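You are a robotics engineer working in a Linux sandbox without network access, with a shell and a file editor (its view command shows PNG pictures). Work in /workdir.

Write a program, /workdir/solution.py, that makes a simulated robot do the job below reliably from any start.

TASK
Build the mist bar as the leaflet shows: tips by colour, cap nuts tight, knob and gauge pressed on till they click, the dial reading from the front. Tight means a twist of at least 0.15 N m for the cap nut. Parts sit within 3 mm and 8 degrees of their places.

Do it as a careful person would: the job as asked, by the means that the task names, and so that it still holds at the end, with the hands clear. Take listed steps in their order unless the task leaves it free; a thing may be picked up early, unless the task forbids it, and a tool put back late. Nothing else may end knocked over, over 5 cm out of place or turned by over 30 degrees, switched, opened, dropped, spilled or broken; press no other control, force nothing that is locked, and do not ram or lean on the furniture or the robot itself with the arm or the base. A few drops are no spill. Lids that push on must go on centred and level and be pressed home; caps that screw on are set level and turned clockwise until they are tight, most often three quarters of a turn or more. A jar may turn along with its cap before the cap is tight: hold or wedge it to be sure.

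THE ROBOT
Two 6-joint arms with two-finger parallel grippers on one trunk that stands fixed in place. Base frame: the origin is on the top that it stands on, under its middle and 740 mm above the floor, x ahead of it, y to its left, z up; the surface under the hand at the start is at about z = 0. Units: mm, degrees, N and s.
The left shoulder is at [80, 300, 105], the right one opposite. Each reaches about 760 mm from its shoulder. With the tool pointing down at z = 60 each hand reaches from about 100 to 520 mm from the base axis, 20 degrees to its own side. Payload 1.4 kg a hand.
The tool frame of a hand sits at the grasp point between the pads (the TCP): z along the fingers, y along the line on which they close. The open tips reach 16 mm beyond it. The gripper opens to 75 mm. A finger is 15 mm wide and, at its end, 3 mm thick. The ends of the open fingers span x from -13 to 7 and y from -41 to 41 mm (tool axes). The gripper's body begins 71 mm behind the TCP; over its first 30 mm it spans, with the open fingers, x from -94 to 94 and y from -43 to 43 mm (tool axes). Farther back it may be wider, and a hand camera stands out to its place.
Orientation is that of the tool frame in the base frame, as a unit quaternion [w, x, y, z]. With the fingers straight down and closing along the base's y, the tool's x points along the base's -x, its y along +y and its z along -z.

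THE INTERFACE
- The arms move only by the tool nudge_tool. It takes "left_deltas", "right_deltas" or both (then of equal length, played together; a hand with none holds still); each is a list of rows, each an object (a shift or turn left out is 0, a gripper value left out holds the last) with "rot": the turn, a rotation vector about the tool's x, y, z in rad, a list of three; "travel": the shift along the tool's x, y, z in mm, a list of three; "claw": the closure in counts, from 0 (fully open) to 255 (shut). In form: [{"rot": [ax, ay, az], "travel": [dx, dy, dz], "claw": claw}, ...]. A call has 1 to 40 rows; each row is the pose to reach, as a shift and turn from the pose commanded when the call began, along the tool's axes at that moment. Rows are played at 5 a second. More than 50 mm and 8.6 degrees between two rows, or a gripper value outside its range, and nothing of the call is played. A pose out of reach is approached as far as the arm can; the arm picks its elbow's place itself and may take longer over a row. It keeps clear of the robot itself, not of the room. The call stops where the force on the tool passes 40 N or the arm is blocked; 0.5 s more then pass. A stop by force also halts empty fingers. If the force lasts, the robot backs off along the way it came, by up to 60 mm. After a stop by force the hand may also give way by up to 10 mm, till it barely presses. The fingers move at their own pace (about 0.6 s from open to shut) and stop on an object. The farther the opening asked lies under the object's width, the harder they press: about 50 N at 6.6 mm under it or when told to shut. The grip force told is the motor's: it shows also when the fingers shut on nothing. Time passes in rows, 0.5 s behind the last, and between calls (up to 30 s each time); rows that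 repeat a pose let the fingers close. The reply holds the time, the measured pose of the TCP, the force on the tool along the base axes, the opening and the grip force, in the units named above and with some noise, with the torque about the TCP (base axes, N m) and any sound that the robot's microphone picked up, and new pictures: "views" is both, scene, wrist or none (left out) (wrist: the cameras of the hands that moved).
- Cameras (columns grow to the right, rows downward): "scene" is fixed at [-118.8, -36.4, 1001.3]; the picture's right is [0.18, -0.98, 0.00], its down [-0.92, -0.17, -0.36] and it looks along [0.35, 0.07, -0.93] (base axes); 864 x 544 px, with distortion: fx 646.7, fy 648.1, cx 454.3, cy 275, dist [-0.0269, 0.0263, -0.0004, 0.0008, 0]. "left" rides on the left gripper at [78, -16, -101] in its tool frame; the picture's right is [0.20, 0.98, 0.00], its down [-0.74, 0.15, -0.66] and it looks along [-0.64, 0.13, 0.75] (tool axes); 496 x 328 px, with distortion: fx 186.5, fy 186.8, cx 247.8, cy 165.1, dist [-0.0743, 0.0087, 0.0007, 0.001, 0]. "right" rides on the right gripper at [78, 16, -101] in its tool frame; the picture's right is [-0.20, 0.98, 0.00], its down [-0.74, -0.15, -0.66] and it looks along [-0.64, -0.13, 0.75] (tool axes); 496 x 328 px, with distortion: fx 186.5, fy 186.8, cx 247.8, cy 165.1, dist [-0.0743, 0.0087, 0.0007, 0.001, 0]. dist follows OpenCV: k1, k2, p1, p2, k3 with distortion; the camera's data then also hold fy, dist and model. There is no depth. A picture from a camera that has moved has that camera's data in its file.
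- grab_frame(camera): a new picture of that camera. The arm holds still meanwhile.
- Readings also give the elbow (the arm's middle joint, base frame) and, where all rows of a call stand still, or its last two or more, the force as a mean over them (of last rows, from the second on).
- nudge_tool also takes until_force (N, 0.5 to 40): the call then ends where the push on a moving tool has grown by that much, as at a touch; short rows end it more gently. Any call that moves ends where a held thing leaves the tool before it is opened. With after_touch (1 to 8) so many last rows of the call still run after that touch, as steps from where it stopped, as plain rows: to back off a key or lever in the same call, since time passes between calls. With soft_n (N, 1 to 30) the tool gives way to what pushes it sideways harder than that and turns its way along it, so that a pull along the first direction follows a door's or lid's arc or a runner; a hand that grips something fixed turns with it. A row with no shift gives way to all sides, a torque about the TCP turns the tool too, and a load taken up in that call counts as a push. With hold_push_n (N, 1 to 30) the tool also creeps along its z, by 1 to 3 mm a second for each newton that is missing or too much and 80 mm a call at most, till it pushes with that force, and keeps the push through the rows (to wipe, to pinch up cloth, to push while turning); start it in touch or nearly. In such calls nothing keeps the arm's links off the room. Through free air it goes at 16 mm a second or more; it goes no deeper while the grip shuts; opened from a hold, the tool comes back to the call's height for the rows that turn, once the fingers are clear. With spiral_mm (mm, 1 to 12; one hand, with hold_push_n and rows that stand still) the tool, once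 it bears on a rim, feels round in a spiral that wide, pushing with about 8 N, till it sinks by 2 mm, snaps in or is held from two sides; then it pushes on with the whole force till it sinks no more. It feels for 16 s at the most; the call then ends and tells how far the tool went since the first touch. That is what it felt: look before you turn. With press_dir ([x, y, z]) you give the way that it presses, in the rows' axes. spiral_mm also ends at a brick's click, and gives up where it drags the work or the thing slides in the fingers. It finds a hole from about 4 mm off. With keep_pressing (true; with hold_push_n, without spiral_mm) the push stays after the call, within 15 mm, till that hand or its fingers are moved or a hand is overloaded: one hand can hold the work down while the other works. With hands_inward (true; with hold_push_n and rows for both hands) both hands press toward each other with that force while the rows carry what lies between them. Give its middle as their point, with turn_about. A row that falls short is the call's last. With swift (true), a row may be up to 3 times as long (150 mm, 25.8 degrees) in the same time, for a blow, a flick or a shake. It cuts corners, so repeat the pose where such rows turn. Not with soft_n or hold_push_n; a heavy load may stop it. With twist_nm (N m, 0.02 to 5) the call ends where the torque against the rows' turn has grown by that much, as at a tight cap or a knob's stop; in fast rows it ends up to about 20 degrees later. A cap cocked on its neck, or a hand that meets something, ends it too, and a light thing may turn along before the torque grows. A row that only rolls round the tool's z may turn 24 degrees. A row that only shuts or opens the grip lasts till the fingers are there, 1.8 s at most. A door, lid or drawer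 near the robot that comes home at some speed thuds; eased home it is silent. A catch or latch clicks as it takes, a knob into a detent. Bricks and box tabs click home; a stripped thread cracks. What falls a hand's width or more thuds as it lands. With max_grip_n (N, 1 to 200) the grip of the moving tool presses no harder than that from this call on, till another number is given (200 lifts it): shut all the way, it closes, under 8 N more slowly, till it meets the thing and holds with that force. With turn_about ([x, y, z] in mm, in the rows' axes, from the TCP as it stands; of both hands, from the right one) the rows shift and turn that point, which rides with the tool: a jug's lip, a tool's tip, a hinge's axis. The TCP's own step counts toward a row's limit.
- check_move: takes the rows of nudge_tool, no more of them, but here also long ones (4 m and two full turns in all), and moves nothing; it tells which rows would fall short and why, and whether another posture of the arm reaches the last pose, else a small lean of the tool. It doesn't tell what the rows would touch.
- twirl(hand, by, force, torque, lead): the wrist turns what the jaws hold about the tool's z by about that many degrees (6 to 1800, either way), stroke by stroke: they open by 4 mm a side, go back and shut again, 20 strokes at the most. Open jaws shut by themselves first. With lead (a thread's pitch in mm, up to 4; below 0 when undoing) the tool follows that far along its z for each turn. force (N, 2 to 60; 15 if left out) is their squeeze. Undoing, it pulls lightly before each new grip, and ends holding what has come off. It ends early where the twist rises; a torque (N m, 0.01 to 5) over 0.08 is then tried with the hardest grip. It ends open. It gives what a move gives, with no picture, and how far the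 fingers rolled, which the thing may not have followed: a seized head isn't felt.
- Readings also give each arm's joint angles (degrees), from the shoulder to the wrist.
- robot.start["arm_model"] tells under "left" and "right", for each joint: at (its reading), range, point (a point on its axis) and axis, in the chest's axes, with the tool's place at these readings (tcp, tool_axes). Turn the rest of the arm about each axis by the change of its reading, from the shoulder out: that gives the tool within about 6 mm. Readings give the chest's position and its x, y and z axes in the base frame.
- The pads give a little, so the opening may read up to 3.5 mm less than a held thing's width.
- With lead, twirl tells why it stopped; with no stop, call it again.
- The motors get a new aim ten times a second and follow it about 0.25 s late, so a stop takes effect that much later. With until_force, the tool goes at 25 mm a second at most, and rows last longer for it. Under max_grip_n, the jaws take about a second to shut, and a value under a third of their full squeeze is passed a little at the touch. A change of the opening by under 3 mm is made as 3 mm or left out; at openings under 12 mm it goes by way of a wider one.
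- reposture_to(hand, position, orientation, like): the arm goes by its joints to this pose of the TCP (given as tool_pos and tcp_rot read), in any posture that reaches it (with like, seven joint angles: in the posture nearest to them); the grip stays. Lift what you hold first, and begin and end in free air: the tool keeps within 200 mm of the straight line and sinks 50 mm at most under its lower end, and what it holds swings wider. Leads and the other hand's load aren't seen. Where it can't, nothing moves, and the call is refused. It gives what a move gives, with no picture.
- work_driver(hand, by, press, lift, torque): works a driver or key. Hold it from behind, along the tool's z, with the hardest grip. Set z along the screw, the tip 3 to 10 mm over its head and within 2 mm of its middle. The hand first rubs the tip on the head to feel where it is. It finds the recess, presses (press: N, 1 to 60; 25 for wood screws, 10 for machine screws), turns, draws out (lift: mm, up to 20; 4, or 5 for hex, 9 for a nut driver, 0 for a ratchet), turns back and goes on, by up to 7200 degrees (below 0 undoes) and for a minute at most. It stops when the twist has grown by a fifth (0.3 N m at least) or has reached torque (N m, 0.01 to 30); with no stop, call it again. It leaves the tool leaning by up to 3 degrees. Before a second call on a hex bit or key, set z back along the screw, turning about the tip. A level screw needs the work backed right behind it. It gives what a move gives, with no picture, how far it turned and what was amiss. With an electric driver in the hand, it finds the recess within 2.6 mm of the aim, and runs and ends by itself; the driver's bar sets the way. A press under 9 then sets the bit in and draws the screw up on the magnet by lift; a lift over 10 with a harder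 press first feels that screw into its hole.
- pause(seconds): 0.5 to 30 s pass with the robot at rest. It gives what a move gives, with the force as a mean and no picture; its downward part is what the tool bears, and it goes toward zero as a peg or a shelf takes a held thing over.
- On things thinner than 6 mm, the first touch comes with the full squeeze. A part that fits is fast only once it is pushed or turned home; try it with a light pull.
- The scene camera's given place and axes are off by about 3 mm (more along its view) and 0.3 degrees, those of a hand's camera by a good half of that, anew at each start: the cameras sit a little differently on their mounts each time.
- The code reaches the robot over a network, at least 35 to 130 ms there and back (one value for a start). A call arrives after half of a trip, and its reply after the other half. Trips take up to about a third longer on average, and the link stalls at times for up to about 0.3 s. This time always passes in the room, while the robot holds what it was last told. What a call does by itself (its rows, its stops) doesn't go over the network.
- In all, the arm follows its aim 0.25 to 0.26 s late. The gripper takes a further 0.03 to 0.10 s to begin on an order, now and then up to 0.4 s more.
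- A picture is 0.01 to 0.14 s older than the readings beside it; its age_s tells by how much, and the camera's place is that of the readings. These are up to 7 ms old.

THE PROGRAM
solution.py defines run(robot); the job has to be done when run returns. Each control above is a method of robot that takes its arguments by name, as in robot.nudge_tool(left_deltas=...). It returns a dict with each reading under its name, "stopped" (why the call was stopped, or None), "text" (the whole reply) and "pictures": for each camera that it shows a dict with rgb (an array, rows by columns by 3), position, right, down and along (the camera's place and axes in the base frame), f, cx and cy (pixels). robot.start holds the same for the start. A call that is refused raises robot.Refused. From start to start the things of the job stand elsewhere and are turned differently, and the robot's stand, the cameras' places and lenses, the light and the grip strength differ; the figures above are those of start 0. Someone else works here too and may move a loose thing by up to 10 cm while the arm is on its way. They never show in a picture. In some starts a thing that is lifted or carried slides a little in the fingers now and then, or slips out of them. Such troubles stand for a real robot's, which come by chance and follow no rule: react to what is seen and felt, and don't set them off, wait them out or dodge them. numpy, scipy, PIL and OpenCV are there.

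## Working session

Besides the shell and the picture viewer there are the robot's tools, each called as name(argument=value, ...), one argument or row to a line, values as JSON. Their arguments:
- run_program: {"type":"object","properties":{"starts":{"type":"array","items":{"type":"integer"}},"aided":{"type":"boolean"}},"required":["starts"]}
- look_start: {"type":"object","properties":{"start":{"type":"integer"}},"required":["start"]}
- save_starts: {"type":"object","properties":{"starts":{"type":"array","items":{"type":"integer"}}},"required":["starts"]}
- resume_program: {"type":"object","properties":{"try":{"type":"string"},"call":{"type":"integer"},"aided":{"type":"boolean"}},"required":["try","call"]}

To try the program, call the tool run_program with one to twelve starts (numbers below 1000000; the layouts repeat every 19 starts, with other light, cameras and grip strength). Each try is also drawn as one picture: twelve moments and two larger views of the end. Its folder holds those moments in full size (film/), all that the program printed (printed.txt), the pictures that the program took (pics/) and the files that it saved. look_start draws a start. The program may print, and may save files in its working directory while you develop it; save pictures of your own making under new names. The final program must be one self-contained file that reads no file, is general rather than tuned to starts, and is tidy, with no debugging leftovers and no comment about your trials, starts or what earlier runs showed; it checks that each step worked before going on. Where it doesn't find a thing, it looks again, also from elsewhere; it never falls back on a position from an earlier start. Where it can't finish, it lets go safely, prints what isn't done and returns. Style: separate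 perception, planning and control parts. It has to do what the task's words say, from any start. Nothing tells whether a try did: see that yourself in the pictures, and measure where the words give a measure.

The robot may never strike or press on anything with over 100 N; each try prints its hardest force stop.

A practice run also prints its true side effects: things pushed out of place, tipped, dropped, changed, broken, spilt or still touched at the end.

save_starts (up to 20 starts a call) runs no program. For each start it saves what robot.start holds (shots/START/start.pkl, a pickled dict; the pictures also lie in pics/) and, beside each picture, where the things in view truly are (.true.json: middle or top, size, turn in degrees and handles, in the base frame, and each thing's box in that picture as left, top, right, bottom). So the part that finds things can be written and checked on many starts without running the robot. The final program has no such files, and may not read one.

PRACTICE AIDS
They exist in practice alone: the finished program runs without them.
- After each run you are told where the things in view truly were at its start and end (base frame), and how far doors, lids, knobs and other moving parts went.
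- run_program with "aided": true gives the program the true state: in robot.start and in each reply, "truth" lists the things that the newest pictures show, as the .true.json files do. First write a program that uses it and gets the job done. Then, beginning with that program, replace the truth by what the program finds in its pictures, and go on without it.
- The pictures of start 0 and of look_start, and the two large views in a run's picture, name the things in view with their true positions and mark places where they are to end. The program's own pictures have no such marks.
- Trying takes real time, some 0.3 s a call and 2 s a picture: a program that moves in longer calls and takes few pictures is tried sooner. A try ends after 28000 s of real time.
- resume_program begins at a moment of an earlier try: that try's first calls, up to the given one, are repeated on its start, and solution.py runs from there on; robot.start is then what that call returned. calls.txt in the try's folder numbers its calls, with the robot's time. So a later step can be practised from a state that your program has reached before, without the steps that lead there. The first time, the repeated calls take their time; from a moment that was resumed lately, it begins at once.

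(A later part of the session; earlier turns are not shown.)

run_program(
  starts=[39,40,41,42,43,44],
  aided=true,
)

```text
start 39: the program ran to its end; ended at 2434 s after 1053 calls; force stops 0; side effects: none; picture: runs/035_start39/film.png
truly, at the start (base frame, mm): green strainer middle [434.0, 304.0, 18.0], turned -176.0 degrees; black seal middle [232.0, 195.0, 14.0], turned -90.0 degrees; red spray tip middle [319.0, -376.0, 13.0], turned -111.0 degrees; green strainer middle [109.0, 73.0, 18.0], turned -130.0 degrees; black seal middle [232.0, 140.0, 14.0], turned -90.0 degrees; yellow spray tip middle [138.0, -48.0, 9.0], turned 26.0 degrees; green strainer middle [429.0, 164.0, 18.0], turned 99.0 degrees; black seal middle [232.0, 85.0, 14.0], turned -90.0 degrees; blue spray tip middle [338.0, -324.0, 13.0], turned -111.0 degrees; brass valve spool middle [407.0, 92.0, 19.0], turned 137.0 degrees; cap nut middle [218.0, -3.0, 13.0], turned -151.0 degrees; cap nut middle [195.0, -59.0, 13.0], turned -86.0 degrees; orange valve knob middle [367.0, 204.0, 9.0], turned 110.0 degrees; pressure gauge middle [380.0, -383.0, 23.0], turned -111.0 degrees; tip board middle [368.0, -335.0, 7.0], turned -111.0 degrees; strainer board middle [258.0, 140.0, 9.0], turned -90.0 degrees
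truly, at the end (base frame, mm): red spray tip middle [377.0, 0.0, 66.0], turned -118.0 degrees; yellow spray tip middle [377.0, -60.0, 66.0], turned -16.0 degrees; blue spray tip middle [376.0, -120.0, 66.0], turned -112.0 degrees; cap nut middle [377.0, 0.0, 51.0], turned 154.0 degrees; cap nut middle [377.0, -120.0, 51.0], turned 179.0 degrees; cap nut middle [377.0, -60.0, 51.0], turned -138.0 degrees; orange valve knob middle [377.0, 65.0, 57.0], turned 155.0 degrees; tip board middle [368.0, -335.0, 7.0], turned -111.0 degrees; strainer board middle [258.0, 140.0, 9.0], turned -90.0 degrees
Trying again, as dropped.
Trying again, as dropped.
Trying again, as dropped.
lost

start 40: the program ran to its end; ended at 3168 s after 1277 calls; force stops 0; side effects: none; picture: runs/035_start40/film.png
truly, at the start (base frame, mm): green strainer middle [224.0, 445.0, 18.0], turned 172.0 degrees; black seal middle [171.0, 293.0, 14.0], turned -86.0 degrees; red spray tip middle [201.0, -269.0, 13.0], turned -65.0 degrees; green strainer middle [281.0, 72.0, 18.0], turned 92.0 degrees; black seal middle [175.0, 238.0, 14.0], turned -86.0 degrees; yellow spray tip middle [155.0, -169.0, 13.0], turned -65.0 degrees; green strainer middle [399.0, 184.0, 18.0], turned -116.0 degrees; black seal middle [179.0, 183.0, 14.0], turned -86.0 degrees; blue spray tip middle [178.0, -219.0, 13.0], turned -65.0 degrees; brass valve spool middle [262.0, 33.0, 19.0], turned -176.0 degrees; cap nut middle [222.0, 103.0, 13.0], turned 81.0 degrees; cap nut middle [193.0, 44.0, 13.0], turned -98.0 degrees; cap nut middle [183.0, -43.0, 13.0], turned -111.0 degrees; orange valve knob middle [402.0, 328.0, 9.0], turned 136.0 degrees; pressure gauge middle [249.0, -231.0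, 23.0], turned -65.0 degrees; leaflet middle [511.0, -75.0, 133.0], turned -99.0 degrees
truly, at the end (base frame, mm): red spray tip middle [326.0, 100.0, 66.0], turned 54.0 degrees; yellow spray tip middle [327.0, 40.0, 66.0], turned -125.0 degrees; blue spray tip middle [326.0, -20.0, 66.0], turned -67.0 degrees; cap nut middle [327.0, 40.0, 51.0], turned 62.0 degrees; cap nut middle [327.0, 100.0, 51.0], turned -118.0 degrees; cap nut middle [327.0, -20.0, 51.0], turned -176.0 degrees; orange valve knob middle [327.0, 165.0, 57.0], turned 91.0 degrees; pressure gauge middle [316.0, -106.0, 53.0], turned -99.0 degrees; strainer board middle [201.0, 240.0, 9.0], turned -86.0 degrees; tip board middle [207.0, -206.0, 7.0], turned -65.0 degrees; leaflet middle [517.0, -75.0, 133.0], turned -98.0 degrees
Trying again, as dropped.
Trying again, as the gauge is not where it was.
Trying again, as the gauge is not where it was.
Trying again, as the gauge is not where it was.
Trying again, as the fingers did not close on the gauge.
Trying again, as the gauge is not where it was.
Trying again, as dropped.
Trying again, as the fingers did not close on the gauge.
Trying again, as the gauge is not where it was.
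Trying again, as the fingers did not close on the gauge.
lost

start 41: the program ran to its end; ended at 1908 s after 989 calls; force stops 0; side effects: none; picture: runs/035_start41/film.png
truly, at the start (base frame, mm): green strainer middle [140.0, 105.0, 18.0], turned 82.0 degrees; black seal middle [240.0, 125.0, 14.0], turned -101.0 degrees; red spray tip middle [282.0, -473.0, 13.0], turned -96.0 degrees; green strainer middle [129.0, -39.0, 18.0], turned 82.0 degrees; black seal middle [230.0, 71.0, 14.0], turned -101.0 degrees; yellow spray tip middle [294.0, -364.0, 13.0], turned -96.0 degrees; green strainer middle [133.0, 147.0, 18.0], turned 0.0 degrees; black seal middle [219.0, 17.0, 14.0], turned -101.0 degrees; blue spray tip middle [288.0, -418.0, 13.0], turned -96.0 degrees; cap nut middle [312.0, -243.0, 13.0], turned -90.0 degrees; orange valve knob middle [397.0, 112.0, 9.0], turned 27.0 degrees; pressure gauge middle [343.0, -465.0, 23.0], turned -96.0 degrees; leaflet middle [534.0, -223.0, 133.0], turned -96.0 degrees; tip board middle [320.0, -422.0, 7.0], turned -96.0 degrees; strainer board middle [255.0, 66.0, 9.0], turned -101.0 degrees
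truly, at the end (base frame, mm): red spray tip middle [376.0, -100.0, 66.0], turned 21.0 degrees; yellow spray tip middle [376.0, -160.0, 66.0], turned -126.0 degrees; blue spray tip middle [377.0, -220.0, 66.0], turned -55.0 degrees; cap nut middle [377.0, -160.0, 51.0], turned 1.0 degrees; cap nut middle [377.0, -100.0, 51.0], turned 174.0 degrees; cap nut middle [377.0, -220.0, 51.0], turned -155.0 degrees; orange valve knob middle [377.0, -35.0, 57.0], turned 12.0 degrees; pressure gauge middle [377.0, -285.0, 53.0], turned -78.0 degrees; tip board middle [320.0, -422.0, 7.0], turned -96.0 degrees; strainer board middle [255.0, 66.0, 9.0], turned -101.0 degrees; leaflet middle [534.0, -223.0, 133.0], turned -96.0 degrees
Trying again, as dropped.
Trying again, as dropped.
Trying again, as dropped.
Trying again, as dropped.
Trying again, as dropped.

start 42: the program ran to its end; ended at 2362 s after 1168 calls; force stops 0; side effects: none; picture: runs/035_start42/film.png
truly, at the start (base frame, mm): green strainer middle [166.0, -16.0, 18.0], turned 154.0 degrees; black seal middle [232.0, 195.0, 14.0], turned -90.0 degrees; red spray tip middle [285.0, -338.0, 13.0], turned -60.0 degrees; green strainer middle [171.0, 225.0, 18.0], turned -173.0 degrees; black seal middle [232.0, 140.0, 14.0], turned -90.0 degrees; yellow spray tip middle [232.0, -261.0, 13.0], turned -101.0 degrees; green strainer middle [101.0, 19.0, 18.0], turned 72.0 degrees; black seal middle [232.0, 85.0, 14.0], turned -90.0 degrees; blue spray tip middle [257.0, -290.0, 13.0], turned -60.0 degrees; cap nut middle [257.0, -1.0, 13.0], turned -85.0 degrees; cap nut middle [213.0, -58.0, 13.0], turned -73.0 degrees; orange valve knob middle [282.0, 307.0, 9.0], turned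 5.0 degrees; pressure gauge middle [329.0, -294.0, 23.0], turned -60.0 degrees; tip board middle [284.0, -274.0, 7.0], turned -60.0 degrees; strainer board middle [258.0, 140.0, 9.0], turned -90.0 degrees; leaflet middle [600.0, -57.0, 133.0], turned -91.0 degrees
truly, at the end (base frame, mm): red spray tip middle [377.0, 0.0, 66.0], turned -19.0 degrees; yellow spray tip middle [377.0, -60.0, 66.0], turned -82.0 degrees; blue spray tip middle [377.0, -120.0, 66.0], turned 13.0 degrees; cap nut middle [377.0, 0.0, 51.0], turned -114.0 degrees; cap nut middle [377.0, -120.0, 51.0], turned -165.0 degrees; cap nut middle [377.0, -60.0, 51.0], turned -166.0 degrees; pressure gauge middle [377.0, -185.0, 53.0], turned -94.0 degrees; tip board middle [284.0, -274.0, 7.0], turned -60.0 degrees; strainer board middle [258.0, 140.0, 9.0], turned -90.0 degrees
Trying again, as the knob is not where it was.
Trying again, as dropped.
Trying again, as dropped.
Trying again, as dropped.
Trying again, as the gauge can't be set down the way it is held.
Trying again, as dropped.
Trying again, as dropped.

start 43: the program ran to its end; ended at 2666 s after 1280 calls; force stops 0; side effects: none; picture: runs/035_start43/film.png
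truly, at the start (base frame, mm): green strainer middle [104.0, 122.0, 18.0], turned -28.0 degrees; black seal middle [264.0, 201.0, 14.0], turned -97.0 degrees; red spray tip middle [191.0, -348.0, 13.0], turned -86.0 degrees; green strainer middle [384.0, 146.0, 18.0], turned -149.0 degrees; black seal middle [256.0, 147.0, 14.0], turned -97.0 degrees; yellow spray tip middle [202.0, -261.0, 13.0], turned -166.0 degrees; green strainer middle [462.0, 92.0, 18.0], turned -54.0 degrees; black seal middle [249.0, 92.0, 14.0], turned -97.0 degrees; blue spray tip middle [187.0, -293.0, 13.0], turned -86.0 degrees; cap nut middle [247.0, 1.0, 13.0], turned -138.0 degrees; cap nut middle [276.0, -61.0, 13.0], turned -79.0 degrees; cap nut middle [211.0, -89.0, 13.0], turned -100.0 degrees; orange valve knob middle [494.0, 164.0, 9.0], turned 89.0 degrees; pressure gauge middle [250.0, -329.0, 23.0], turned -86.0 degrees; tip board middle [219.0, -291.0, 7.0], turned -86.0 degrees; strainer board middle [282.0, 143.0, 9.0], turned -97.0 degrees
truly, at the end (base frame, mm): blue spray tip middle [377.0, -120.0, 66.0], turned -105.0 degrees; cap nut middle [377.0, -120.0, 51.0], turned -116.0 degrees; orange valve knob middle [377.0, 65.0, 57.0], turned 120.0 degrees; pressure gauge middle [377.0, -185.0, 53.0], turned -85.0 degrees; tip board middle [219.0, -291.0, 7.0], turned -86.0 degrees; strainer board middle [282.0, 143.0, 9.0], turned -97.0 degrees; leaflet middle [600.0, -141.0, 133.0], turned -90.0 degrees
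Trying again, as the knob is not where it was.
Trying again, as dropped.
Trying again, as the gauge can't be set down the way it is held.
Trying again, as the right hand was stopped in row 6 (right hand): the held thing left the tool; the commanded pose is now the measured one.
Trying again, as dropped.
Trying again, as the gauge can't be set down the way it is held.
Trying again, as dropped.
Trying again, as dropped.
Trying again, as dropped.

start 44: the program ran to its end; ended at 3314 s after 1476 calls; force stops 0; side effects: none; picture: runs/035_start44/film.png
truly, at the start (base frame, mm): green strainer middle [219.0, 121.0, 18.0], turned -95.0 degrees; black seal middle [174.0, 294.0, 14.0], turned -68.0 degrees; red spray tip middle [187.0, -241.0, 13.0], turned -101.0 degrees; green strainer middle [413.0, 38.0, 18.0], turned -81.0 degrees; black seal middle [195.0, 243.0, 14.0], turned -68.0 degrees; yellow spray tip middle [180.0, -31.0, 9.0], turned -100.0 degrees; green strainer middle [253.0, 95.0, 18.0], turned 175.0 degrees; black seal middle [216.0, 193.0, 14.0], turned -68.0 degrees; blue spray tip middle [197.0, -187.0, 13.0], turned -101.0 degrees; brass valve spool middle [235.0, -84.0, 7.0], turned -11.0 degrees; cap nut middle [294.0, 94.0, 13.0], turned -87.0 degrees; cap nut middle [237.0, 39.0, 13.0], turned -72.0 degrees; cap nut middle [291.0, -59.0, 13.0], turned -107.0 degrees; orange valve knob middle [360.0, 413.0, 9.0], turned -179.0 degrees; pressure gauge middle [249.0, -237.0, 23.0], turned -101.0 degrees; strainer board middle [219.0, 253.0, 9.0], turned -68.0 degrees
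truly, at the end (base frame, mm): red spray tip middle [376.0, 100.0, 66.0], turned -161.0 degrees; yellow spray tip middle [376.0, 40.0, 66.0], turned -74.0 degrees; blue spray tip middle [377.0, -20.0, 66.0], turned -28.0 degrees; cap nut middle [377.0, 40.0, 51.0], turned -177.0 degrees; cap nut middle [377.0, 100.0, 51.0], turned -57.0 degrees; cap nut middle [377.0, -20.0, 51.0], turned -154.0 degrees; orange valve knob middle [377.0, 165.0, 57.0], turned 135.0 degrees; pressure gauge middle [377.0, -85.0, 53.0], turned -95.0 degrees; strainer board middle [219.0, 253.0, 9.0], turned -68.0 degrees; tip board middle [229.0, -193.0, 7.0], turned -101.0 degrees; leaflet middle [560.0, 137.0, 133.0], turned -85.0 degrees
Trying again, as the cap nut is not where it was.
Trying again, as the gauge can't be set down the way it is held.
Trying again, as the gauge can't be set down the way it is held.
Trying again, as dropped.
Trying again, as dropped.
Trying again, as the gauge can't be set down the way it is held.
Trying again, as the gauge can't be set down the way it is held.
Trying again, as the gauge is not where it was.
Trying again, as dropped.
Trying again, as dropped.
Trying again, as dropped.
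Trying again, as the gauge is not where it was.
Trying again, as the gauge is not where it was.
Trying again, as the gauge did not stay where it was put.
```

```bash
cd /workdir; for d in runs/035*; do echo "== $d"; grep -a "FORCED\|FOUND\|RECOVERED\|LOST\|TROUBLE\|NO MOVE\|^gauge\|put down" $d/log.txt | grep -av "TROUBLE dropped" | awk '/^gauge|FORCED/{f=1} f' | sed 's/array(//g; s/\])/]/g; s/  */ /g' | cut -c1-140; done
```

```text
== runs/035_start39
gauge 4 right -10/0 15/0 cost 0.0 [ 377.96 -381.74 22.75] -> [ 375.86 -184.94 34. ] call 669
FORCED DROP gauge [ 378.68 -380.66 116.61]
FOUND [([ 379., -382., 23.], 0, 1.75)] truth [([380.0, -382.0, 23.0], 3)]
gauge 4 right -52/0 -15/0 cost 2.2 [ 378.63 -382.35 22.75] -> [ 375.86 -184.94 34. ] call 712
RECOVERED gauge after 1
FORCED DROP gauge [ 377.97 -317.47 124.48]
FOUND [([ 347., -306., 24.], 91, 1.09)] truth [([348.0, -306.0, 24.0], 90)]
gauge 4 right -19/42 120/-49 cost 7.3 [ 346.58 -306.09 24.03] -> [ 272. -160. 0.] call 760
 put down 1.83 [0. 0. 1.] T(0.5 -1.4 0.2) t0 z0-38
FOUND [([ 275., -162., 19.], 0, 1.83)] truth [([275.0, -163.0, 19.0], 0)]
gauge 4 right 111/0 -60/0 cost 3.2 [ 274.55 -161.65 18.75] -> [ 375.86 -184.94 34. ] call 782
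RECOVERED gauge after 2
FORCED DROP gauge [ 376.72 -249.96 122.83]
FOUND [([ 385., -242., 14.], 53, 1.13)] truth [([386.0, -242.0, 16.0], 58)]
NO MOVE gauge [([ 385.32, -242.31, 14.14], [0.77, 0.24, 0.6 ])]
FOUND [([ 386., -242., 14.], 53, 1.15)] truth [([386.0, -242.0, 16.0], 58)]
NO MOVE gauge [([ 386. , -241.77, 14.14], [0.8 , 0.09, 0.6 ])]
FOUND [([ 387., -243., 14.], 53, 1.12)] truth [([386.0, -242.0, 16.0], 58)]
NO MOVE gauge [([ 386.56, -242.7 , 14.14], [0.8 , 0.11, 0.6 ])]
FOUND [([ 384., -241., 14.], 53, 1.2)] truth [([386.0, -242.0, 16.0], 58)]
NO MOVE gauge [([ 384.22, -241.38, 14.14], [0.8 , 0.09, 0.6 ])]
FOUND [([ 387., -244., 14.], 53, 1.1)] truth [([386.0, -242.0, 16.0], 58)]
NO MOVE gauge [([ 386.8 , -243.68, 14.14], [0.8 , 0.09, 0.6 ])]
FOUND [([ 386., -241., 14.], 53, 1.14)] truth [([386.0, -242.0, 16.0], 58)]
NO MOVE gauge [([ 386.08, -241.39, 14.14], [0.8 , 0.08, 0.6 ])]
FOUND [([ 386., -241., 14.], 53, 1.14)] truth [([386.0, -242.0, 16.0], 58)]
NO MOVE gauge [([ 385.7 , -240.65, 14.14], [0.8, 0.1, 0.6])]
FOUND [([ 384., -241., 14.], 53, 1.21)] truth [([386.0, -242.0, 16.0], 58)]
NO MOVE gauge [([ 383.99, -241.19, 14.14], [0.8 , 0.09, 0.6 ])]
FOUND [([ 386., -243., 14.], 53, 1.13)] truth [([386.0, -242.0, 16.0], 58)]
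NO MOVE gauge [([ 385.87, -242.69, 14.14], [0.8 , 0.06, 0.6 ])]
LOST gauge
== runs/035_start40
gauge 4 right 40/0 15/0 cost 0.1 [ 248.82 -230.77 22.75] -> [326.53 -85.1 34. ] call 670
FORCED DROP gauge [ 300.78 -130.86 123.28]
FOUND [([293., 40., 47.], 53, 0.8)] truth [([377.0, -237.0, 15.0], 51)]
gauge 4 left 1/0 -60/53 cost 0.5 [292.88 39.63 47.13] -> [224. -16. 0.] call 713
TROUBLE the gauge is not where it was 717
FOUND [([ 373., -228., 19.], 0, 0.97)] truth [([377.0, -237.0, 15.0], 51)]
gauge 4 right -2/20 -45/20 cost 5.9 [ 372.95 -228.11 18.75] -> [326.53 -85.1 34. ] call 749
TROUBLE the gauge is not where it was 754
FOUND [([310., -61., 47.], 53, 0.86)] truth [([377.0, -237.0, 15.0], 51)]
NO MOVE gauge [([310.18, -61.1 , 47.13], [-0.33, 0.73, 0.6 ])]
FOUND [([318., 130., 47.], 53, 0.83)] truth [([377.0, -237.0, 15.0], 51)]
NO MOVE gauge [([317.56, 129.54, 47.13], [-0.8 , -0.09, 0.6 ])]
FOUND [([293., 40., 47.], 53, 0.8)] truth [([377.0, -237.0, 15.0], 51)]
gauge 4 right 0/0 60/53 cost 1.4 [292.69 40.41 47.13] -> [224. 32. 0.] call 832
TROUBLE the gauge is not where it was 836
FOUND [([ 373., -228., 19.], 0, 1.01)] truth [([377.0, -237.0, 15.0], 51)]
gauge 4 right -32/20 -15/20 cost 9.5 [ 373.33 -227.87 18.75] -> [326.53 -85.1 34. ] call 868
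TROUBLE the fingers did not close on the gauge 880
FOUND [([327., -85., 64.], 0, 0.91)] truth [([383.0, -229.0, 15.0], 52)]
gauge 4 left 60/-10 60/-10 cost 4.1 [326.53 -85.1 63.89] -> [326.53 -85.1 34. ] call 908
TROUBLE the gauge is not where it was 913
FOUND [([ 384., -229., 14.], 53, 1.67)] truth [([383.0, -229.0, 15.0], 52)]
gauge 4 right -47/24 -75/-29 cost 4.7 [ 384.21 -229.47 14.14] -> [ 320. -336. 0.] call 943
 put down 1.87 [0. 0. 1.] T(0.6 -1.7 0.3) t0 z0-38
FOUND [([ 318., -335., 19.], 0, 1.87)] truth [([319.0, -337.0, 19.0], 0)]
gauge 4 right 58/0 45/0 cost 3.4 [ 318.44 -335.3 18.75] -> [326.53 -85.1 34. ] call 963
RECOVERED gauge after 9
FORCED DROP gauge [ 314.25 -105.93 123.48]
FOUND [([ 350., -112., 53.], 91, 1.01)] truth [([316.0, -106.0, 53.0], 0)]
gauge 4 right -12/46 135/-45 cost 19.4 [ 350.27 -112.39 53.03] -> [224. -32. 0.] call 1006
TROUBLE the fingers did not close on the gauge 1019
FOUND [] truth [([316.0, -106.0, 53.0], 0)]
NO MOVE gauge []
FOUND [] truth [([316.0, -106.0, 53.0], 0)]
NO MOVE gauge []
FOUND [] truth [([316.0, -106.0, 53.0], 0)]
NO MOVE gauge []
FOUND [([ 354., -101., 53.], 91, 0.95)] truth [([316.0, -106.0, 53.0], 0)]
NO MOVE gauge [([ 353.75, -100.83, 53.03], [-0.98, -0.19, -0.01])]
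FOUND [] truth [([316.0, -106.0, 53.0], 0)]
NO MOVE gauge []
FOUND [] truth [([316.0, -106.0, 53.0], 0)]
NO MOVE gauge []
FOUND [([ 329., -122., 47.], 53, 1.22)] truth [([316.0, -106.0, 53.0], 0)]
gauge 4 left -52/24 45/-29 cost 3.8 [ 328.53 -121.93 47.13] -> [176. -48. 0.] call 1199
TROUBLE the gauge is not where it was 1205
FOUND [([ 350., -113., 53.], 91, 0.95)] truth [([316.0, -106.0, 53.0], 0)]
gauge 4 right -10/46 135/-45 cost 25.4 [ 350.09 -112.54 53.03] -> [224. -32. 0.] call 1234
TROUBLE the fingers did not close on the gauge 1247
LOST gauge
== runs/035_start41
gauge 4 right -11/0 0/0 cost 0.0 [ 342.39 -464.77 22.75] -> [ 376.49 -285.13 34. ] call 672
FORCED DROP gauge [ 366.55 -344.23 122.59]
FOUND [([ 366., -343., 33.], 0, 1.58)] truth [([367.0, -343.0, 33.0], 0)]
gauge 4 right -71/0 -60/0 cost 1.8 [ 365.99 -342.57 32.74] -> [ 376.49 -285.13 34. ] call 716
RECOVERED gauge after 1
FORCED DROP gauge [ 344.06 -464.82 108.7 ]
FOUND [([ 339., -466., 23.], 0, 1.72)] truth [([341.0, -465.0, 23.0], 9)]
gauge 4 right 9/0 -30/0 cost 5.3 [ 338.74 -465.67 22.75] -> [ 376.49 -285.13 34. ] call 762
RECOVERED gauge after 1
FORCED DROP gauge [ 346.22 -453.57 122.92]
FOUND [([ 299., -417., 23.], 180, 1.29)] truth [([297.0, -417.0, 26.0], 170)]
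gauge 4 right -30/46 -135/-43 cost 10.4 [ 299.47 -417.17 22.74] -> [ 274.74 -589.26 20.28] call 801
 put down 1.1 [ 0.69 0.72 -0.01] T(1.1 -0.7 -0.0) t90 z-8-48
FOUND [([ 290., -576., 20.], 91, 1.1)] truth [([291.0, -577.0, 20.0], 90)]
gauge 4 right -134/42 -15/-49 cost 7.5 [ 289.87 -576.34 20.04] -> [128. -64. 0.] call 826
 put down 1.85 [0. 0. 1.] T(3.3 0.3 0.3) t0 z0-38
FOUND [([128., -63., 19.], 0, 1.85)] truth [([131.0, -63.0, 19.0], 0)]
gauge 4 right 59/0 30/0 cost 3.1 [127.7 -63.3 18.75] -> [ 376.49 -285.13 34. ] call 849
RECOVERED gauge after 3
FORCED DROP gauge [ 344.01 -465.03 115.93]
FOUND [([ 346., -461., 23.], 0, 1.65)] truth [([345.0, -463.0, 23.0], 12)]
gauge 4 right -59/0 0/0 cost 8.1 [ 345.79 -460.61 22.75] -> [ 376.49 -285.13 34. ] call 891
RECOVERED gauge after 1
FORCED DROP gauge [ 344.96 -458.76 123.52]
FOUND [([ 336., -430., 34.], 91, 1.25)] truth [([339.0, -433.0, 34.0], 90)]
gauge 4 right -73/42 -15/-49 cost 7.6 [ 336.03 -430.47 34.03] -> [128. -64. 0.] call 931
 put down 1.86 [0. 0. 1.] T(2.5 0.2 0.3) t0 z0-38
FOUND [([125., -63., 19.], 0, 1.86)] truth [([128.0, -63.0, 19.0], 0)]
gauge 4 right 91/0 60/0 cost 6.6 [125.47 -63.19 18.75] -> [ 376.49 -285.13 34. ] call 954
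RECOVERED gauge after 2
== runs/035_start42
gauge 4 right 27/0 0/0 cost 0.1 [ 327.17 -294.73 22.75] -> [ 375.84 -185.47 34. ] call 740
FORCED DROP gauge [ 359.43 -224.13 125.51]
FOUND [([ 448., -270., 20.], 91, 1.15)] truth [([450.0, -269.0, 20.0], 90)]
gauge 4 right 82/46 -15/-45 cost 7.4 [ 447.69 -270.34 20.04] -> [144. -48. 0.] call 790
 put down 1.84 [0. 0. 1.] T(2.5 -0.8 0.2) t0 z0-38
FOUND [([143., -49., 19.], 0, 1.84)] truth [([146.0, -50.0, 19.0], 0)]
gauge 4 right 61/0 30/0 cost 1.0 [143.47 -49.18 18.75] -> [ 375.84 -185.47 34. ] call 812
RECOVERED gauge after 2
FORCED DROP gauge [ 329.48 -297.14 111.15]
FOUND [([ 328., -285., 28.], 53, 1.5)] truth [([321.0, -291.0, 26.0], 38)]
gauge 4 right -2/12 -15/-41 cost 1.3 [ 327.88 -284.6 28.13] -> [176. -48. 0.] call 857
 put down 1.18 [ 0.8 -0.11 0.6 ] T(1.8 0.0 0.9) t52 z-13-42
FOUND [([183., -54., 14.], 53, 1.18)] truth [([185.0, -54.0, 15.0], 52)]
gauge 4 right -8/-24 60/29 cost 0.3 [183.23 -54.02 14.14] -> [208. -80. 0.] call 878
 put down 1.5 [0. 0. 1.] T(2.0 1.5 0.2) t0 z0-38
FOUND [([204., -85., 19.], 0, 1.5)] truth [([206.0, -84.0, 19.0], 0)]
gauge 4 right 23/0 -30/0 cost 2.4 [204.05 -85.45 18.75] -> [ 375.84 -185.47 34. ] call 898
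RECOVERED gauge after 3
FORCED DROP gauge [ 329.02 -288.9 121.89]
FOUND [([ 332., -289., 23.], 0, 1.45)] truth [([331.0, -288.0, 33.0], 0)]
gauge 4 right -19/0 -60/0 cost 4.7 [ 332.26 -288.52 22.75] -> [ 375.84 -185.47 34. ] call 939
TROUBLE the gauge can't be set down the way it is held 950
 put down 1.61 [0. 0. 1.] T(1.5 -0.5 0.2) t0 z0-38
FOUND [([ 327., -430., 19.], 0, 1.57)] truth [([329.0, -429.0, 19.0], 0)]
gauge 4 right 3/0 -30/0 cost 6.3 [ 326.59 -429.8 18.75] -> [ 375.84 -185.47 34. ] call 986
RECOVERED gauge after 2
FORCED DROP gauge [ 327.04 -294.45 114.29]
FOUND [([ 328., -295., 23.], 0, 1.8)] truth [([329.0, -294.0, 23.0], 3)]
gauge 4 right 63/0 30/0 cost 9.3 [ 328.05 -294.71 22.75] -> [ 375.84 -185.47 34. ] call 1032
RECOVERED gauge after 1
FORCED DROP gauge [ 328.51 -291.74 124.33]
FOUND [([ 268., -314., 23.], 180, 1.36)] truth [([270.0, -313.0, 23.0], 180)]
gauge 4 right -75/-39 45/50 cost 1.5 [ 268.46 -313.63 22.74] -> [162.74 -61.26 20.28] call 1080
 put down 1.29 [ 0.71 0.7 -0.01] T(1.3 1.4 -0.0) t90 z-8-48
FOUND [([175., -48., 20.], 91, 1.29)] truth [([176.0, -47.0, 20.0], 90)]
gauge 4 left 45/-36 -75/55 cost 1.3 [174.66 -48.43 20.04] -> [176. -48. 0.] call 1107
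 put down 1.48 [0. 0. 1.] T(1.0 0.1 0.3) t0 z0-38
FOUND [([176., -46., 19.], 0, 1.48)] truth [([177.0, -46.0, 19.0], 0)]
gauge 4 right 97/0 -60/0 cost 8.8 [176.02 -46.07 18.75] -> [ 375.84 -185.47 34. ] call 1130
RECOVERED gauge after 3
== runs/035_start43
gauge 4 right 1/0 0/0 cost 0.0 [ 249.64 -329.86 22.75] -> [ 376.38 -186.21 34. ] call 726
FORCED DROP gauge [ 252.91 -328.51 123.52]
FOUND [([ 242., -332., 28.], 53, 1.12)] truth [([241.0, -332.0, 26.0], 42)]
gauge 4 right 16/0 -15/-50 cost 15.9 [ 242.14 -331.85 28.13] -> [128. -64. 0.] call 774
 put down 1.87 [0. 0. 1.] T(3.6 2.1 0.2) t0 z0-38
FOUND [([126., -65., 19.], 0, 1.87)] truth [([130.0, -63.0, 19.0], 0)]
gauge 4 right 25/0 60/0 cost 1.4 [126.36 -65.12 18.75] -> [ 376.38 -186.21 34. ] call 795
TROUBLE the gauge can't be set down the way it is held 804
 put down 1.7 [0. 0. 1.] T(1.2 1.7 0.2) t0 z0-38
FOUND [([157., -35., 19.], 0, 1.79)] truth [([159.0, -33.0, 19.0], 0)]
gauge 4 right 47/0 30/0 cost 2.1 [157.08 -34.84 18.75] -> [ 376.38 -186.21 34. ] call 841
TROUBLE the right hand was stopped in row 6 (right hand): the held thing left the tool; the commanded pose is now the measured one 853
FOUND [([159., -36., 19.], 0, 1.67)] truth [([161.0, -34.0, 19.0], 0)]
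gauge 4 right 111/0 90/0 cost 4.7 [159.01 -36.32 18.75] -> [ 376.38 -186.21 34. ] call 881
RECOVERED gauge after 4
FORCED DROP gauge [ 259.24 -324.27 123.16]
FOUND [([ 262., -327., 23.], 0, 1.49)] truth [([259.0, -322.0, 33.0], 0)]
gauge 4 right -41/0 60/0 cost 7.3 [ 261.96 -326.71 22.75] -> [ 376.38 -186.21 34. ] call 926
TROUBLE the gauge can't be set down the way it is held 937
 put down 1.66 [0. 0. 1.] T(2.0 1.6 0.2) t0 z0-38
FOUND [([208., -36., 14.], 53, 1.02)] truth [([221.0, -37.0, 19.0], 0)]
gauge 4 right -7/-24 60/29 cost 0.3 [208.33 -35.66 14.14] -> [192. -80. 0.] call 980
 put down 1.75 [-0.62 -0.51 0.6 ] T(-4.0 2.4 0.9) t52 z-13-42
FOUND [([193., -87., 14.], 53, 1.75)] truth [([189.0, -85.0, 15.0], 52)]
gauge 4 right 40/24 120/-29 cost 0.3 [192.99 -87.43 14.14] -> [ 224. -112. 0.] call 1005
 put down 1.09 [0.14 0.79 0.6 ] T(-0.1 0.6 0.9) t52 z-19-49
FOUND [([ 214., -108., 14.], 53, 1.09)] truth [([214.0, -107.0, 15.0], 52)]
gauge 4 right 80/-12 45/41 cost 0.1 [ 214.07 -107.56 14.14] -> [ 208. -112. 0.] call 1027
 put down 1.41 [0. 0. 1.] T(1.8 2.2 0.2) t0 z0-38
FOUND [([ 205., -115., 19.], 0, 1.41)] truth [([207.0, -113.0, 19.0], 0)]
gauge 4 right 63/0 -30/0 cost 5.2 [ 205.24 -115.24 18.75] -> [ 376.38 -186.21 34. ] call 1050
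RECOVERED gauge after 5
FORCED DROP gauge [ 305.34 -267.73 123.15]
FOUND [([ 318., -251., 19.], 0, 1.58)] truth [([320.0, -249.0, 19.0], 0)]
gauge 4 right -23/0 -60/0 cost 6.7 [ 318.16 -250.66 18.75] -> [ 376.38 -186.21 34. ] call 1092
RECOVERED gauge after 1
FORCED DROP gauge [ 333.63 -232. 124.58]
FOUND [([ 295., -285., 19.], 180, 1.41)] truth [([296.0, -283.0, 19.0], 180)]
gauge 4 right -60/-39 45/50 cost 8.6 [ 295.06 -284.88 18.75] -> [210.74 -45.26 20.28] call 1135
 put down 1.26 [ 0.71 0.7 -0.01] T(2.2 1.8 -0.0) t90 z-6-46
FOUND [([225., -36., 20.], 91, 1.26)] truth [([227.0, -34.0, 20.0], 90)]
gauge 4 right 45/0 45/0 cost 0.0 [224.76 -35.76 20.04] -> [210.74 -45.26 20.28] call 1160
 put down 1.14 [ 0.71 0.7 -0.01] T(2.3 1.7 -0.0) t90 z-6-46
FOUND [([223., -33., 20.], 91, 1.14)] truth [([225.0, -31.0, 20.0], 90)]
gauge 4 left -135/36 45/-51 cost 14.9 [222.75 -32.72 20.04] -> [192. -64. 0.] call 1182
 put down 1.82 [0. 0. 1.] T(2.8 2.3 0.2) t0 z0-38
FOUND [([190., -62., 19.], 0, 1.82)] truth [([193.0, -60.0, 19.0], 0)]
gauge 4 right 127/0 -30/0 cost 9.7 [190.24 -62.29 18.75] -> [ 376.38 -186.21 34. ] call 1205
RECOVERED gauge after 4
FORCED DROP gauge [ 355.22 -210.8 122.66]
FOUND [([ 356., -210., 52.], 0, 1.6)] truth [([357.0, -209.0, 53.0], 0)]
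gauge 4 right 45/0 0/0 cost 10.1 [ 356.49 -210.07 51.74] -> [ 376.38 -186.21 34. ] call 1247
RECOVERED gauge after 1
== runs/035_start44
gauge 4 right 75/0 90/0 cost 0.8 [ 246.79 -237.85 22.75] -> [375.86 -86.43 34. ] call 758
TROUBLE the gauge can't be set down the way it is held 768
 put down 1.73 [0. 0. 1.] T(0.7 -1.0 0.2) t0 z0-38
gauge 4 right 43/0 60/0 cost 2.1 [125.82 -64.39 18.75] -> [375.86 -86.43 34. ] call 805
TROUBLE the gauge can't be set down the way it is held 814
 put down 1.69 [0. 0. 1.] T(0.6 -0.3 0.2) t0 z0-38
gauge 4 right 41/10 30/10 cost 3.1 [140.51 -34.98 18.75] -> [375.86 -86.43 34. ] call 852
FORCED DROP gauge [ 260.02 -227.41 125.2 ]
FOUND [([ 256., -228., 33.], 0, 1.73)] truth [([258.0, -227.0, 33.0], 0)]
gauge 4 right -24/0 -15/0 cost 4.8 [ 256.27 -227.98 32.74] -> [375.86 -86.43 34. ] call 895
RECOVERED gauge after 1
FORCED DROP gauge [ 297.51 -176.97 123.78]
FOUND [([ 298., -177., 19.], 0, 1.74)] truth [([300.0, -176.0, 19.0], 0)]
gauge 4 right -6/0 -45/0 cost 4.8 [ 298.12 -176.82 18.75] -> [375.86 -86.43 34. ] call 939
TROUBLE the gauge can't be set down the way it is held 948
 put down 1.67 [0. 0. 1.] T(1.4 0.5 0.2) t0 z0-38
FOUND [([223., -34., 19.], 0, 1.78)] truth [([224.0, -32.0, 19.0], 0)]
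gauge 4 left 14/20 -105/20 cost 6.4 [222.88 -33.6 18.75] -> [375.86 -86.43 34. ] call 985
TROUBLE the gauge can't be set down the way it is held 993
 put down 1.53 [0. 0. 1.] T(0.6 1.0 0.2) t0 z0-38
FOUND [([263., 9., 14.], 53, 1.34)] truth [([253.0, 4.0, 19.0], 0)]
gauge 4 right 19/24 -15/-29 cost 0.7 [262.73 8.86 14.14] -> [176. 16. 0.] call 1031
TROUBLE the gauge is not where it was 1036
FOUND [([254., 1., 19.], 0, 1.69)] truth [([254.0, 2.0, 19.0], 0)]
gauge 4 left -38/20 -75/20 cost 6.2 [253.89 0.84 18.75] -> [375.86 -86.43 34. ] call 1064
RECOVERED gauge after 4
FORCED DROP gauge [ 236.52 -199.46 93.56]
FOUND [([ 236., -201., 33.], 0, 1.67)] truth [([238.0, -200.0, 33.0], 0)]
gauge 4 right -8/0 -15/0 cost 7.8 [ 236.42 -200.88 32.74] -> [375.86 -86.43 34. ] call 1112
RECOVERED gauge after 1
FORCED DROP gauge [ 248.35 -238.1 74.91]
FOUND [([ 247., -238., 23.], 0, 1.81)] truth [([249.0, -237.0, 23.0], 0)]
gauge 4 right 50/10 15/10 cost 11.1 [ 246.65 -237.88 22.75] -> [375.86 -86.43 34. ] call 1159
RECOVERED gauge after 1
FORCED DROP gauge [ 360.9 -103.48 125.25]
FOUND [([ 399., -108., 53.], 91, 1.18)] truth [([365.0, -100.0, 53.0], 0)]
gauge 4 left -10/46 60/-41 cost 18.7 [ 399.04 -108.29 53.03] -> [224. 16. 0.] call 1204
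TROUBLE the gauge is not where it was 1210
FOUND [([ 412., -105., 14.], 53, 1.64)] truth [([365.0, -100.0, 53.0], 0)]
NO MOVE gauge [([ 411.91, -105.43, 14.14], [-0.78, -0.19, 0.6 ])]
FOUND [([369., 133., 47.], 53, 0.73)] truth [([365.0, -100.0, 53.0], 0)]
NO MOVE gauge [([369.32, 133.37, 47.13], [-0.8 , 0.09, 0.6 ])]
FOUND [([376., -86., 49.], 0, 1.12)] truth [([365.0, -100.0, 53.0], 0)]
gauge 4 left -45/20 -45/20 cost 10.1 [375.86 -86.43 48.63] -> [375.86 -86.43 34. ] call 1290
TROUBLE the gauge is not where it was 1294
FOUND [([ 398., -110., 53.], 91, 1.13)] truth [([365.0, -100.0, 53.0], 0)]
gauge 4 left -15/46 -150/-45 cost 21.6 [ 397.71 -109.85 53.03] -> [272. 0. 0.] call 1324
 put down 0.0 [0. 0. 1.] T(7.0 -34.0 0.2) t180 z0-38
TROUBLE the gauge did not stay where it was put 1350
FOUND [([277., -33., 19.], 180, 1.39)] truth [([278.0, -32.0, 19.0], 180)]
gauge 4 right 135/-39 45/50 cost 1.6 [277.32 -33.31 18.75] -> [226.74 -45.26 20.28] call 1377
 put down 1.24 [ 0.71 0.71 -0.01] T(2.1 0.4 -0.0) t90 z-6-47
FOUND [([239., -33., 20.], 91, 1.24)] truth [([241.0, -33.0, 20.0], 90)]
gauge 4 left -135/36 60/-51 cost 18.7 [238.93 -33.44 20.04] -> [208. 0. 0.] call 1406
 put down 1.85 [0. 0. 1.] T(1.9 2.2 0.3) t0 z0-38
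FOUND [([206., 2., 19.], 0, 1.85)] truth [([208.0, 4.0, 19.0], 0)]
gauge 4 right 86/0 -45/0 cost 9.7 [206.1 1.78 18.75] -> [375.86 -86.43 34. ] call 1432
RECOVERED gauge after 8
```

```bash
cd /workdir; cat zc.py; sed -n 1,30p src/c_pictures.py | tail -26; sed -n '/^class Picture/,/^def fitted/p' src/c_pictures.py; sed -n '/def rests/,/^$/p;/def rims_of/,/^$/p' src/a_geometry.py
```

```text
# replay of look_again: zc.py run [call ...]
import sys,re
from devkit import *
def looks(run):
    lines=open(f'runs/{run}/log.txt',errors='ignore').read().split('\n')
    return [int(l.split()[-1]) for l in lines if l.startswith('LOOK AGAIN')]
def again(run,lo):
    log=load(f'runs/{run}/log.pkl');H={s:Hand(Fake(log[0][2]),s) for s in('left','right')};state=None
    notes=[n for n in pickle.load(open(f'runs/{run}/notes.pkl','rb')) if 'scene' in n]
    for n in notes:
        H[n['side']].arm.errors=n['errors']
        if n['call']<=lo: state=n['scene']
    sc=scene_from(state,[h.arm for h in H.values()]);pics=[]
    hi=min([c for c in looks(run) if c>lo]+[n['call']-3 for n in notes if n['call']>lo]+[len(log)])
    for i in range(lo,hi):
        n,k,o=log[i];h=H[k['hand']];h.take_in(o)
        if h.picture: h.picture.call=i;pics.append(h.picture)
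    return sc,pics,merged_truth([(0,0,{'truth':o.get('truth')}) for _,_,o in log[lo:hi]])
if __name__=='__main__':
    mist.trace=lambda *a:None if not os.environ.get("V") else print(*a)
    run=sys.argv[1]
    for lo in list(map(int,sys.argv[2:])) or looks(run):
        t0=time.time();sc,pics,T=again(run,lo);sc.find_fixtures(pics);sc.find_parts(pics);out=[]
        for f in sc.loose:
            tr=[t for t in T if NAME.get(t['name']) is f.kind];t=min(tr,key=lambda t:norm(f.middle-t['centre'])) if tr else None
            e=norm(f.middle-t['centre']) if t else 999;lean=deg(np.arccos(f.axis[2].clip(-1,1)))
            if e>3 or f.score<1.2 or lean>5 or t['tilt']>5:
                S=sc.solids(f);ss=[sight(v,f.kind.shape,f.pose,S+v.gripper(),1) for v in nearest_views(pics,f.middle,S,5)]
                out.append('%s %.2f %s e%.0f L%.0f/%s '%(f.kind.name,f.score,f.middle.round(),e,lean,t and t['tilt'])+' '.join('%.1f+%.1f'%(s.edge_score,s.colour_score) for s in ss if s))
        print(run,lo,len(pics),'%.0fs'%(time.time()-t0),'missing',[k.name for k in KINDS if sc.missing(k)],*out,sep='\n    ' if 0 else ' | ',flush=True)
# =============================================================================

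# Colours as log(red / green), log(blue / green) and log brightness, each relative to the table's.
PALETTE = [
    ("table", 0.0, 0.0, 0.0), ("table", 0.0, 0.0, -0.5),
    ("grey", 0.31, 0.21, 0.39), ("grey", 0.31, 0.21, 0.15), ("white", 0.34, 0.15, 0.7),
    ("black", 0.32, 0.19, -0.5), ("black", 0.25, 0.14, -1.2), ("steel", 0.17, 0.09, -0.15),
    ("green", -0.4, -0.36, -0.25), ("orange", 0.9, -0.62, 0.0), ("orange", 0.9, -0.62, -0.7),
    ("red", 1.25, 0.1, -0.35), ("blue", -0.1, 0.75, -0.25), ("yellow", 0.48, -1.15, 0.1),
    ("brass", 0.52, -0.62, -0.1), ("brass", 0.45, -0.7, -0.9), ("brass", 0.15, -0.8, -0.7)]
COLOURS = list(dict.fromkeys(entry[0] for entry in PALETTE))
BRIGHTNESS_WEIGHT = 0.4
# How much a pixel of another colour still speaks for a material.
LOOK_ALIKES = {"yellow": {"brass": 0.7}, "brass": {"yellow": 0.8, "black": 0.3, "steel": 0.2, "orange": 0.4},
               "steel": {"grey": 0.8, "black": 0.6, "white": 0.5, "table": 0.3}, "white": {"grey": 0.3, "steel": 0.2},
               "black": {"steel": 0.3}, "orange": {"brass": 0.4}}


@lru_cache(maxsize=None)
def credit_for(material):
    """For each colour, how well it fits a material, from 0 to 1."""
    return np.array([1.0 if colour == material else LOOK_ALIKES.get(material, {}).get(colour, 0.0)
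                     for colour in COLOURS], "f4")


class Lens:
class Picture:
    """A hand camera's picture. Its pose follows the arm's newest calibration."""

    def __init__(self, rgb, lens, arm, joints, opening):
        self.rgb, self.lens, self.arm, self.joints, self.opening = rgb, lens, arm, joints, opening
        self.play, self.placed_by = np.zeros(6), None

    @property
    def camera(self):
        if self.placed_by is not self.arm.errors:
            self.placed_by, self.place = self.arm.errors, self.arm.tool(self.joints + self.play) @ self.arm.mount()
        return self.place

    @property
    def tool(self):
        return self.camera @ inverse(self.arm.mount())

    @property
    def eye(self):
        return self.camera[:3, 3]

    def pixels(self, points):
        return self.lens.pixels((np.asarray(points, float) - self.eye) @ self.camera[:3, :3])

    def ray(self, pixel):
        return self.camera[:3, :3] @ self.lens.ray(pixel)

    def at_height(self, pixel, height):
        """The point at that height which the pixel shows."""
        ray = self.ray(pixel)
        return self.eye + ray * (height - self.eye[2]) / min(ray[2], -0.05)

    def mm_per_pixel(self, point):
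        return norm(point - self.eye) / self.lens.focal[0]

    def gripper(self):
        tool = self.tool
        return [(solid, tool @ frame) for solid, frame in gripper_solids(self.opening)]

    @cached_property
    def table_colour(self):
        sample = self.rgb[::3, ::3].reshape(-1, 3).astype("f4")
        greenish = (sample[:, 1] > 1.15 * sample[:, 0]) & (sample[:, 1] > 1.03 * sample[:, 2]) & (sample[:, 1] > 40)
        rough = np.median(sample[greenish], 0) if greenish.sum() > 50 else np.array([80, 112, 92], "f4")
        return rough.astype("f4")

    @cached_property
    def colours(self):
        """The index in COLOURS of each pixel."""
        logs = np.log((cv2.GaussianBlur(self.rgb.astype("f4"), (0, 0), 0.6) + 4) / (self.table_colour + 4))
        features = logs @ np.array([[1, -1, 0], [0, -1, 1], [BRIGHTNESS_WEIGHT / 3] * 3], "f4").T
        samples = np.array([entry[1:] for entry in PALETTE], "f4") * (1, 1, BRIGHTNESS_WEIGHT)
        nearest = (features @ samples.T - (samples ** 2).sum(1) / 2).argmax(-1)
        return np.array([COLOURS.index(entry[0]) for entry in PALETTE], "u1")[nearest]


@lru_cache(maxsize=12)
def smoothed(picture):
    """The picture at a standard brightness, and the products of its gradients."""
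    image = cv2.GaussianBlur(picture.rgb.astype("f4"), (0, 0), 0.6) * (110 / picture.table_colour[1])
    across, down = cv2.Sobel(image, cv2.CV_32F, 1, 0) / 8, cv2.Sobel(image, cv2.CV_32F, 0, 1) / 8
    return image, np.dstack([(across * across).sum(2), (across * down).sum(2), (down * down).sum(2)])


def nearest_hit(eye, rays, solids):
    """Distance along each ray to the first of some solids, each given with its pose."""
    nearest = np.full(len(rays), np.inf)
    for solid, frame in solids:
        towards = apply(frame, solid.middle) - eye
        near = np.flatnonzero(towards @ towards - np.maximum(rays @ towards, 0) ** 2 < solid.bound ** 2)
        if len(near):
            distance, _ = solid.cast(apply(inverse(frame), eye), rays[near] @ frame[:3, :3])
            nearest[near] = np.minimum(nearest[near], distance)
    return nearest


@dataclass
class Outline:
    """The visible edges of a solid at some pose, as a picture should show them."""
    points: np.ndarray    # in the solid's frame
    pixels: np.ndarray
    normals: np.ndarray
    share: float          # of the edges that nothing else hides


def outline_of(picture, solid, frame, others):
    gap = 1.5 * picture.mm_per_pixel(apply(frame, solid.middle))
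    points, tangents = solid.edges(apply(inverse(frame), picture.eye), gap)
    placed = apply(frame, points)
    rays, distances = unit(placed - picture.eye), norm(placed - picture.eye, axis=1)
    pixels = picture.pixels(placed)
    along = unit(picture.pixels(apply(frame, points + 0.01 * tangents)) - pixels)
    own = nearest_hit(picture.eye, rays, [(solid, frame)]) > distances - 1.0
    clear = own & picture.lens.shows(pixels, 5)
    for side in (-1, 1):
        beside = unit(rays + side * 1.2 / picture.lens.focal[0] * picture.camera[:3, 0])
        clear &= nearest_hit(picture.eye, beside, others) > distances - 1.5
    return Outline(points[clear], pixels[clear], along[clear, ::-1] * (1, -1), clear.sum() / max(own.sum(), 1))


def edge_scores(picture, outline, reach):
    """For each whole-pixel shift up to `reach`, how well the picture's edges follow the outline (-1 to 1)."""
    shifts = np.arange(-reach, reach + 1)
    columns, rows = outline.pixels.round().astype(int).T
    products = smoothed(picture)[1][(rows[:, None, None] + shifts[:, None]).clip(0, picture.lens.height - 1),
                                    (columns[:, None, None] + shifts).clip(0, picture.lens.width - 1)]
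    x, y = outline.normals.T
    across = np.einsum("nijk,nk->nij", products, np.c_[x * x, 2 * x * y, y * y].astype("f4"))
    whole = products[..., 0] + products[..., 2]
    return ((2 * across - whole) / (whole + 50)).mean(0)


def edge_offsets(picture, pixels, normals, reach=1.5):
    """How far along its normal the picture's edge lies from each pixel, and how distinct it is (0 to 1)."""
    steps = np.arange(-reach - 1, reach + 1.01, 0.5)
    lines = pixels[:, None] + steps[:, None] * normals[:, None]
    along = 0.6 * normals[:, None, ::-1] * (1, -1)
    profiles = sum(cv2.remap(smoothed(picture)[0], (lines + side * along).astype("f4"), None, cv2.INTER_CUBIC)
                   for side in (-1, 1)) / 2
    slopes = norm(profiles[:, 2:] - profiles[:, :-2], axis=2)
    before, here, after = slopes[:, :-2], slopes[:, 1:-1], slopes[:, 2:]
    merit = np.sqrt(here) * ((here >= before) & (here >= after)) * np.exp(-0.75 * (steps[2:-2] / reach) ** 2)
    best = np.arange(len(pixels)), merit.argmax(1)
    between = 0.25 * (before - after)[best] / np.minimum((before - 2 * here + after)[best], -1e-6)
    weights = ((here[best] - 4) / 14).clip(0, 1) * (merit[best] > 0)
    return steps[2:-2][best[1]] + between.clip(-0.25, 0.25), weights


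def colour_scores(picture, shape, frame, others, reach):
    """For each whole-pixel shift up to `reach`, how well the colours fit a part at that pose (up to 1)."""
    middle = apply(frame, shape.middle)
    size = int(1.5 * shape.bound / picture.mm_per_pixel(middle)) + 4
    column, row = picture.pixels(middle).round().astype(int)
    rows, columns = (np.arange(at - size - reach, at + size + reach + 1).clip(0, count - 1)
                     for at, count in ((row, picture.lens.height), (column, picture.lens.width)))
    inner = np.ix_(rows[reach:len(rows) - reach], columns[reach:len(columns) - reach])
    rays = picture.lens.rays[inner].reshape(-1, 3) @ picture.camera[:3, :3].T
    distance, bands = shape.cast(apply(inverse(frame), picture.eye), rays @ frame[:3, :3])
    square = (2 * size + 1,) * 2
    inside = np.isfinite(distance).reshape(square)
    behind = np.where(np.isfinite(distance), distance - 1.5, norm(middle - picture.eye) + shape.bound)
    free = (nearest_hit(picture.eye, rays, others) > behind).reshape(square)
    shown, seen = inside & free, picture.colours[np.ix_(rows, columns)]
    scores, total = np.zeros((2 * reach + 1,) * 2, "f4"), 0
    for material in set(shape.materials):
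        mine = (np.array(shape.materials)[bands] == material).reshape(square) & shown
        if material == "steel":  # it mirrors its surroundings, so it tells little
            weights = 0.35 * mine
        else:
            weights = mine - 0.8 * (ndimage.binary_dilation(mine, iterations=4) & free & ~ndimage.binary_dilation(inside))
        scores += cv2.matchTemplate(credit_for(material)[seen], weights.astype("f4"), cv2.TM_CCORR)
        total += weights[mine].sum()
    return scores / max(total, 1)


@dataclass
class Sighting:
    """Where a picture shows the middle of a solid."""
    picture: Picture
    point: np.ndarray       # where that middle was expected
    pixel: np.ndarray
    precision: np.ndarray   # inverse covariance of the pixel
    edge_score: float
    colour_score: float
    share: float

    @property
    def score(self):
        return self.edge_score + self.colour_score


def sight(picture, solid, frame, others, reach, least_share=0.3):
    """Looks for a solid up to `reach` pixels from where it should be; None if too little of it is in view."""
    middle = apply(frame, solid.middle)
    if not picture.lens.shows(picture.pixels(middle), 6):
        return None
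    outline = outline_of(picture, solid, frame, others)
    if outline.share < least_share or len(outline.pixels) < 10:
        return None
    edges = edge_scores(picture, outline, reach)
    colours = colour_scores(picture, solid, frame, others, reach) if isinstance(solid, Turned) else 0 * edges
    best = np.unravel_index((edges + colours).argmax(), edges.shape)
    shift = np.array(best[::-1], float) - reach
    for _ in range(2):
        offsets, weights = edge_offsets(picture, outline.pixels + shift, outline.normals)
        step = np.zeros(2)
        for _ in range(4):
            trust = weights / (1 + ((offsets - outline.normals @ step) / 0.7) ** 2)
            information = outline.normals.T @ (trust[:, None] * outline.normals) + np.eye(2)
            step = np.linalg.solve(information, outline.normals.T @ (trust * offsets))
        shift += step
    precision = np.linalg.inv(0.5 * np.linalg.inv(information) + 0.12 ** 2 * np.eye(2))
    return Sighting(picture, middle, picture.pixels(middle) + shift, precision,
                    float(edges[best]), float(colours[best]), outline.share)


def match(picture, shape, frame, others):
    """How well a part at exactly this pose explains the picture's edges and colours (up to 2)."""
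    outline = outline_of(picture, shape, frame, others)
    if len(outline.pixels) < 10:
        return 0.0
    offsets, weights = edge_offsets(picture, outline.pixels, outline.normals)
    return (weights * np.exp(-(offsets / 0.6) ** 2 / 2)).mean() + colour_scores(picture, shape, frame, others, 0)[0, 0]


def fitted(picture, shape, frame, others, motions):
    def rims_of(self, material):
        """The radius and height of both rims of each band of a material."""
        bands = np.flatnonzero(np.array(self.materials) == material)
        return self.profile[np.r_[bands, bands + 1]]

    def rests(self):
        """The ways in which it rests firmly on a level surface, or stands on its foot: each a lean and its middle's height."""
        section = np.vstack([self.profile, self.profile * (-1, 1)]) - (0, self.weight_height)
        hull = ConvexHull(section)
        for ends, (out, up, offset) in zip(section[hull.simplices], hull.equations):
            reach = ends @ (-up, out)
            if up < -0.999 or out > -1e-6 and min(-reach.min(), reach.max()) > 0.25 * -offset:
                yield abs(np.arctan2(out, -up)), up * (self.weight_height - self.middle[2]) - offset
```

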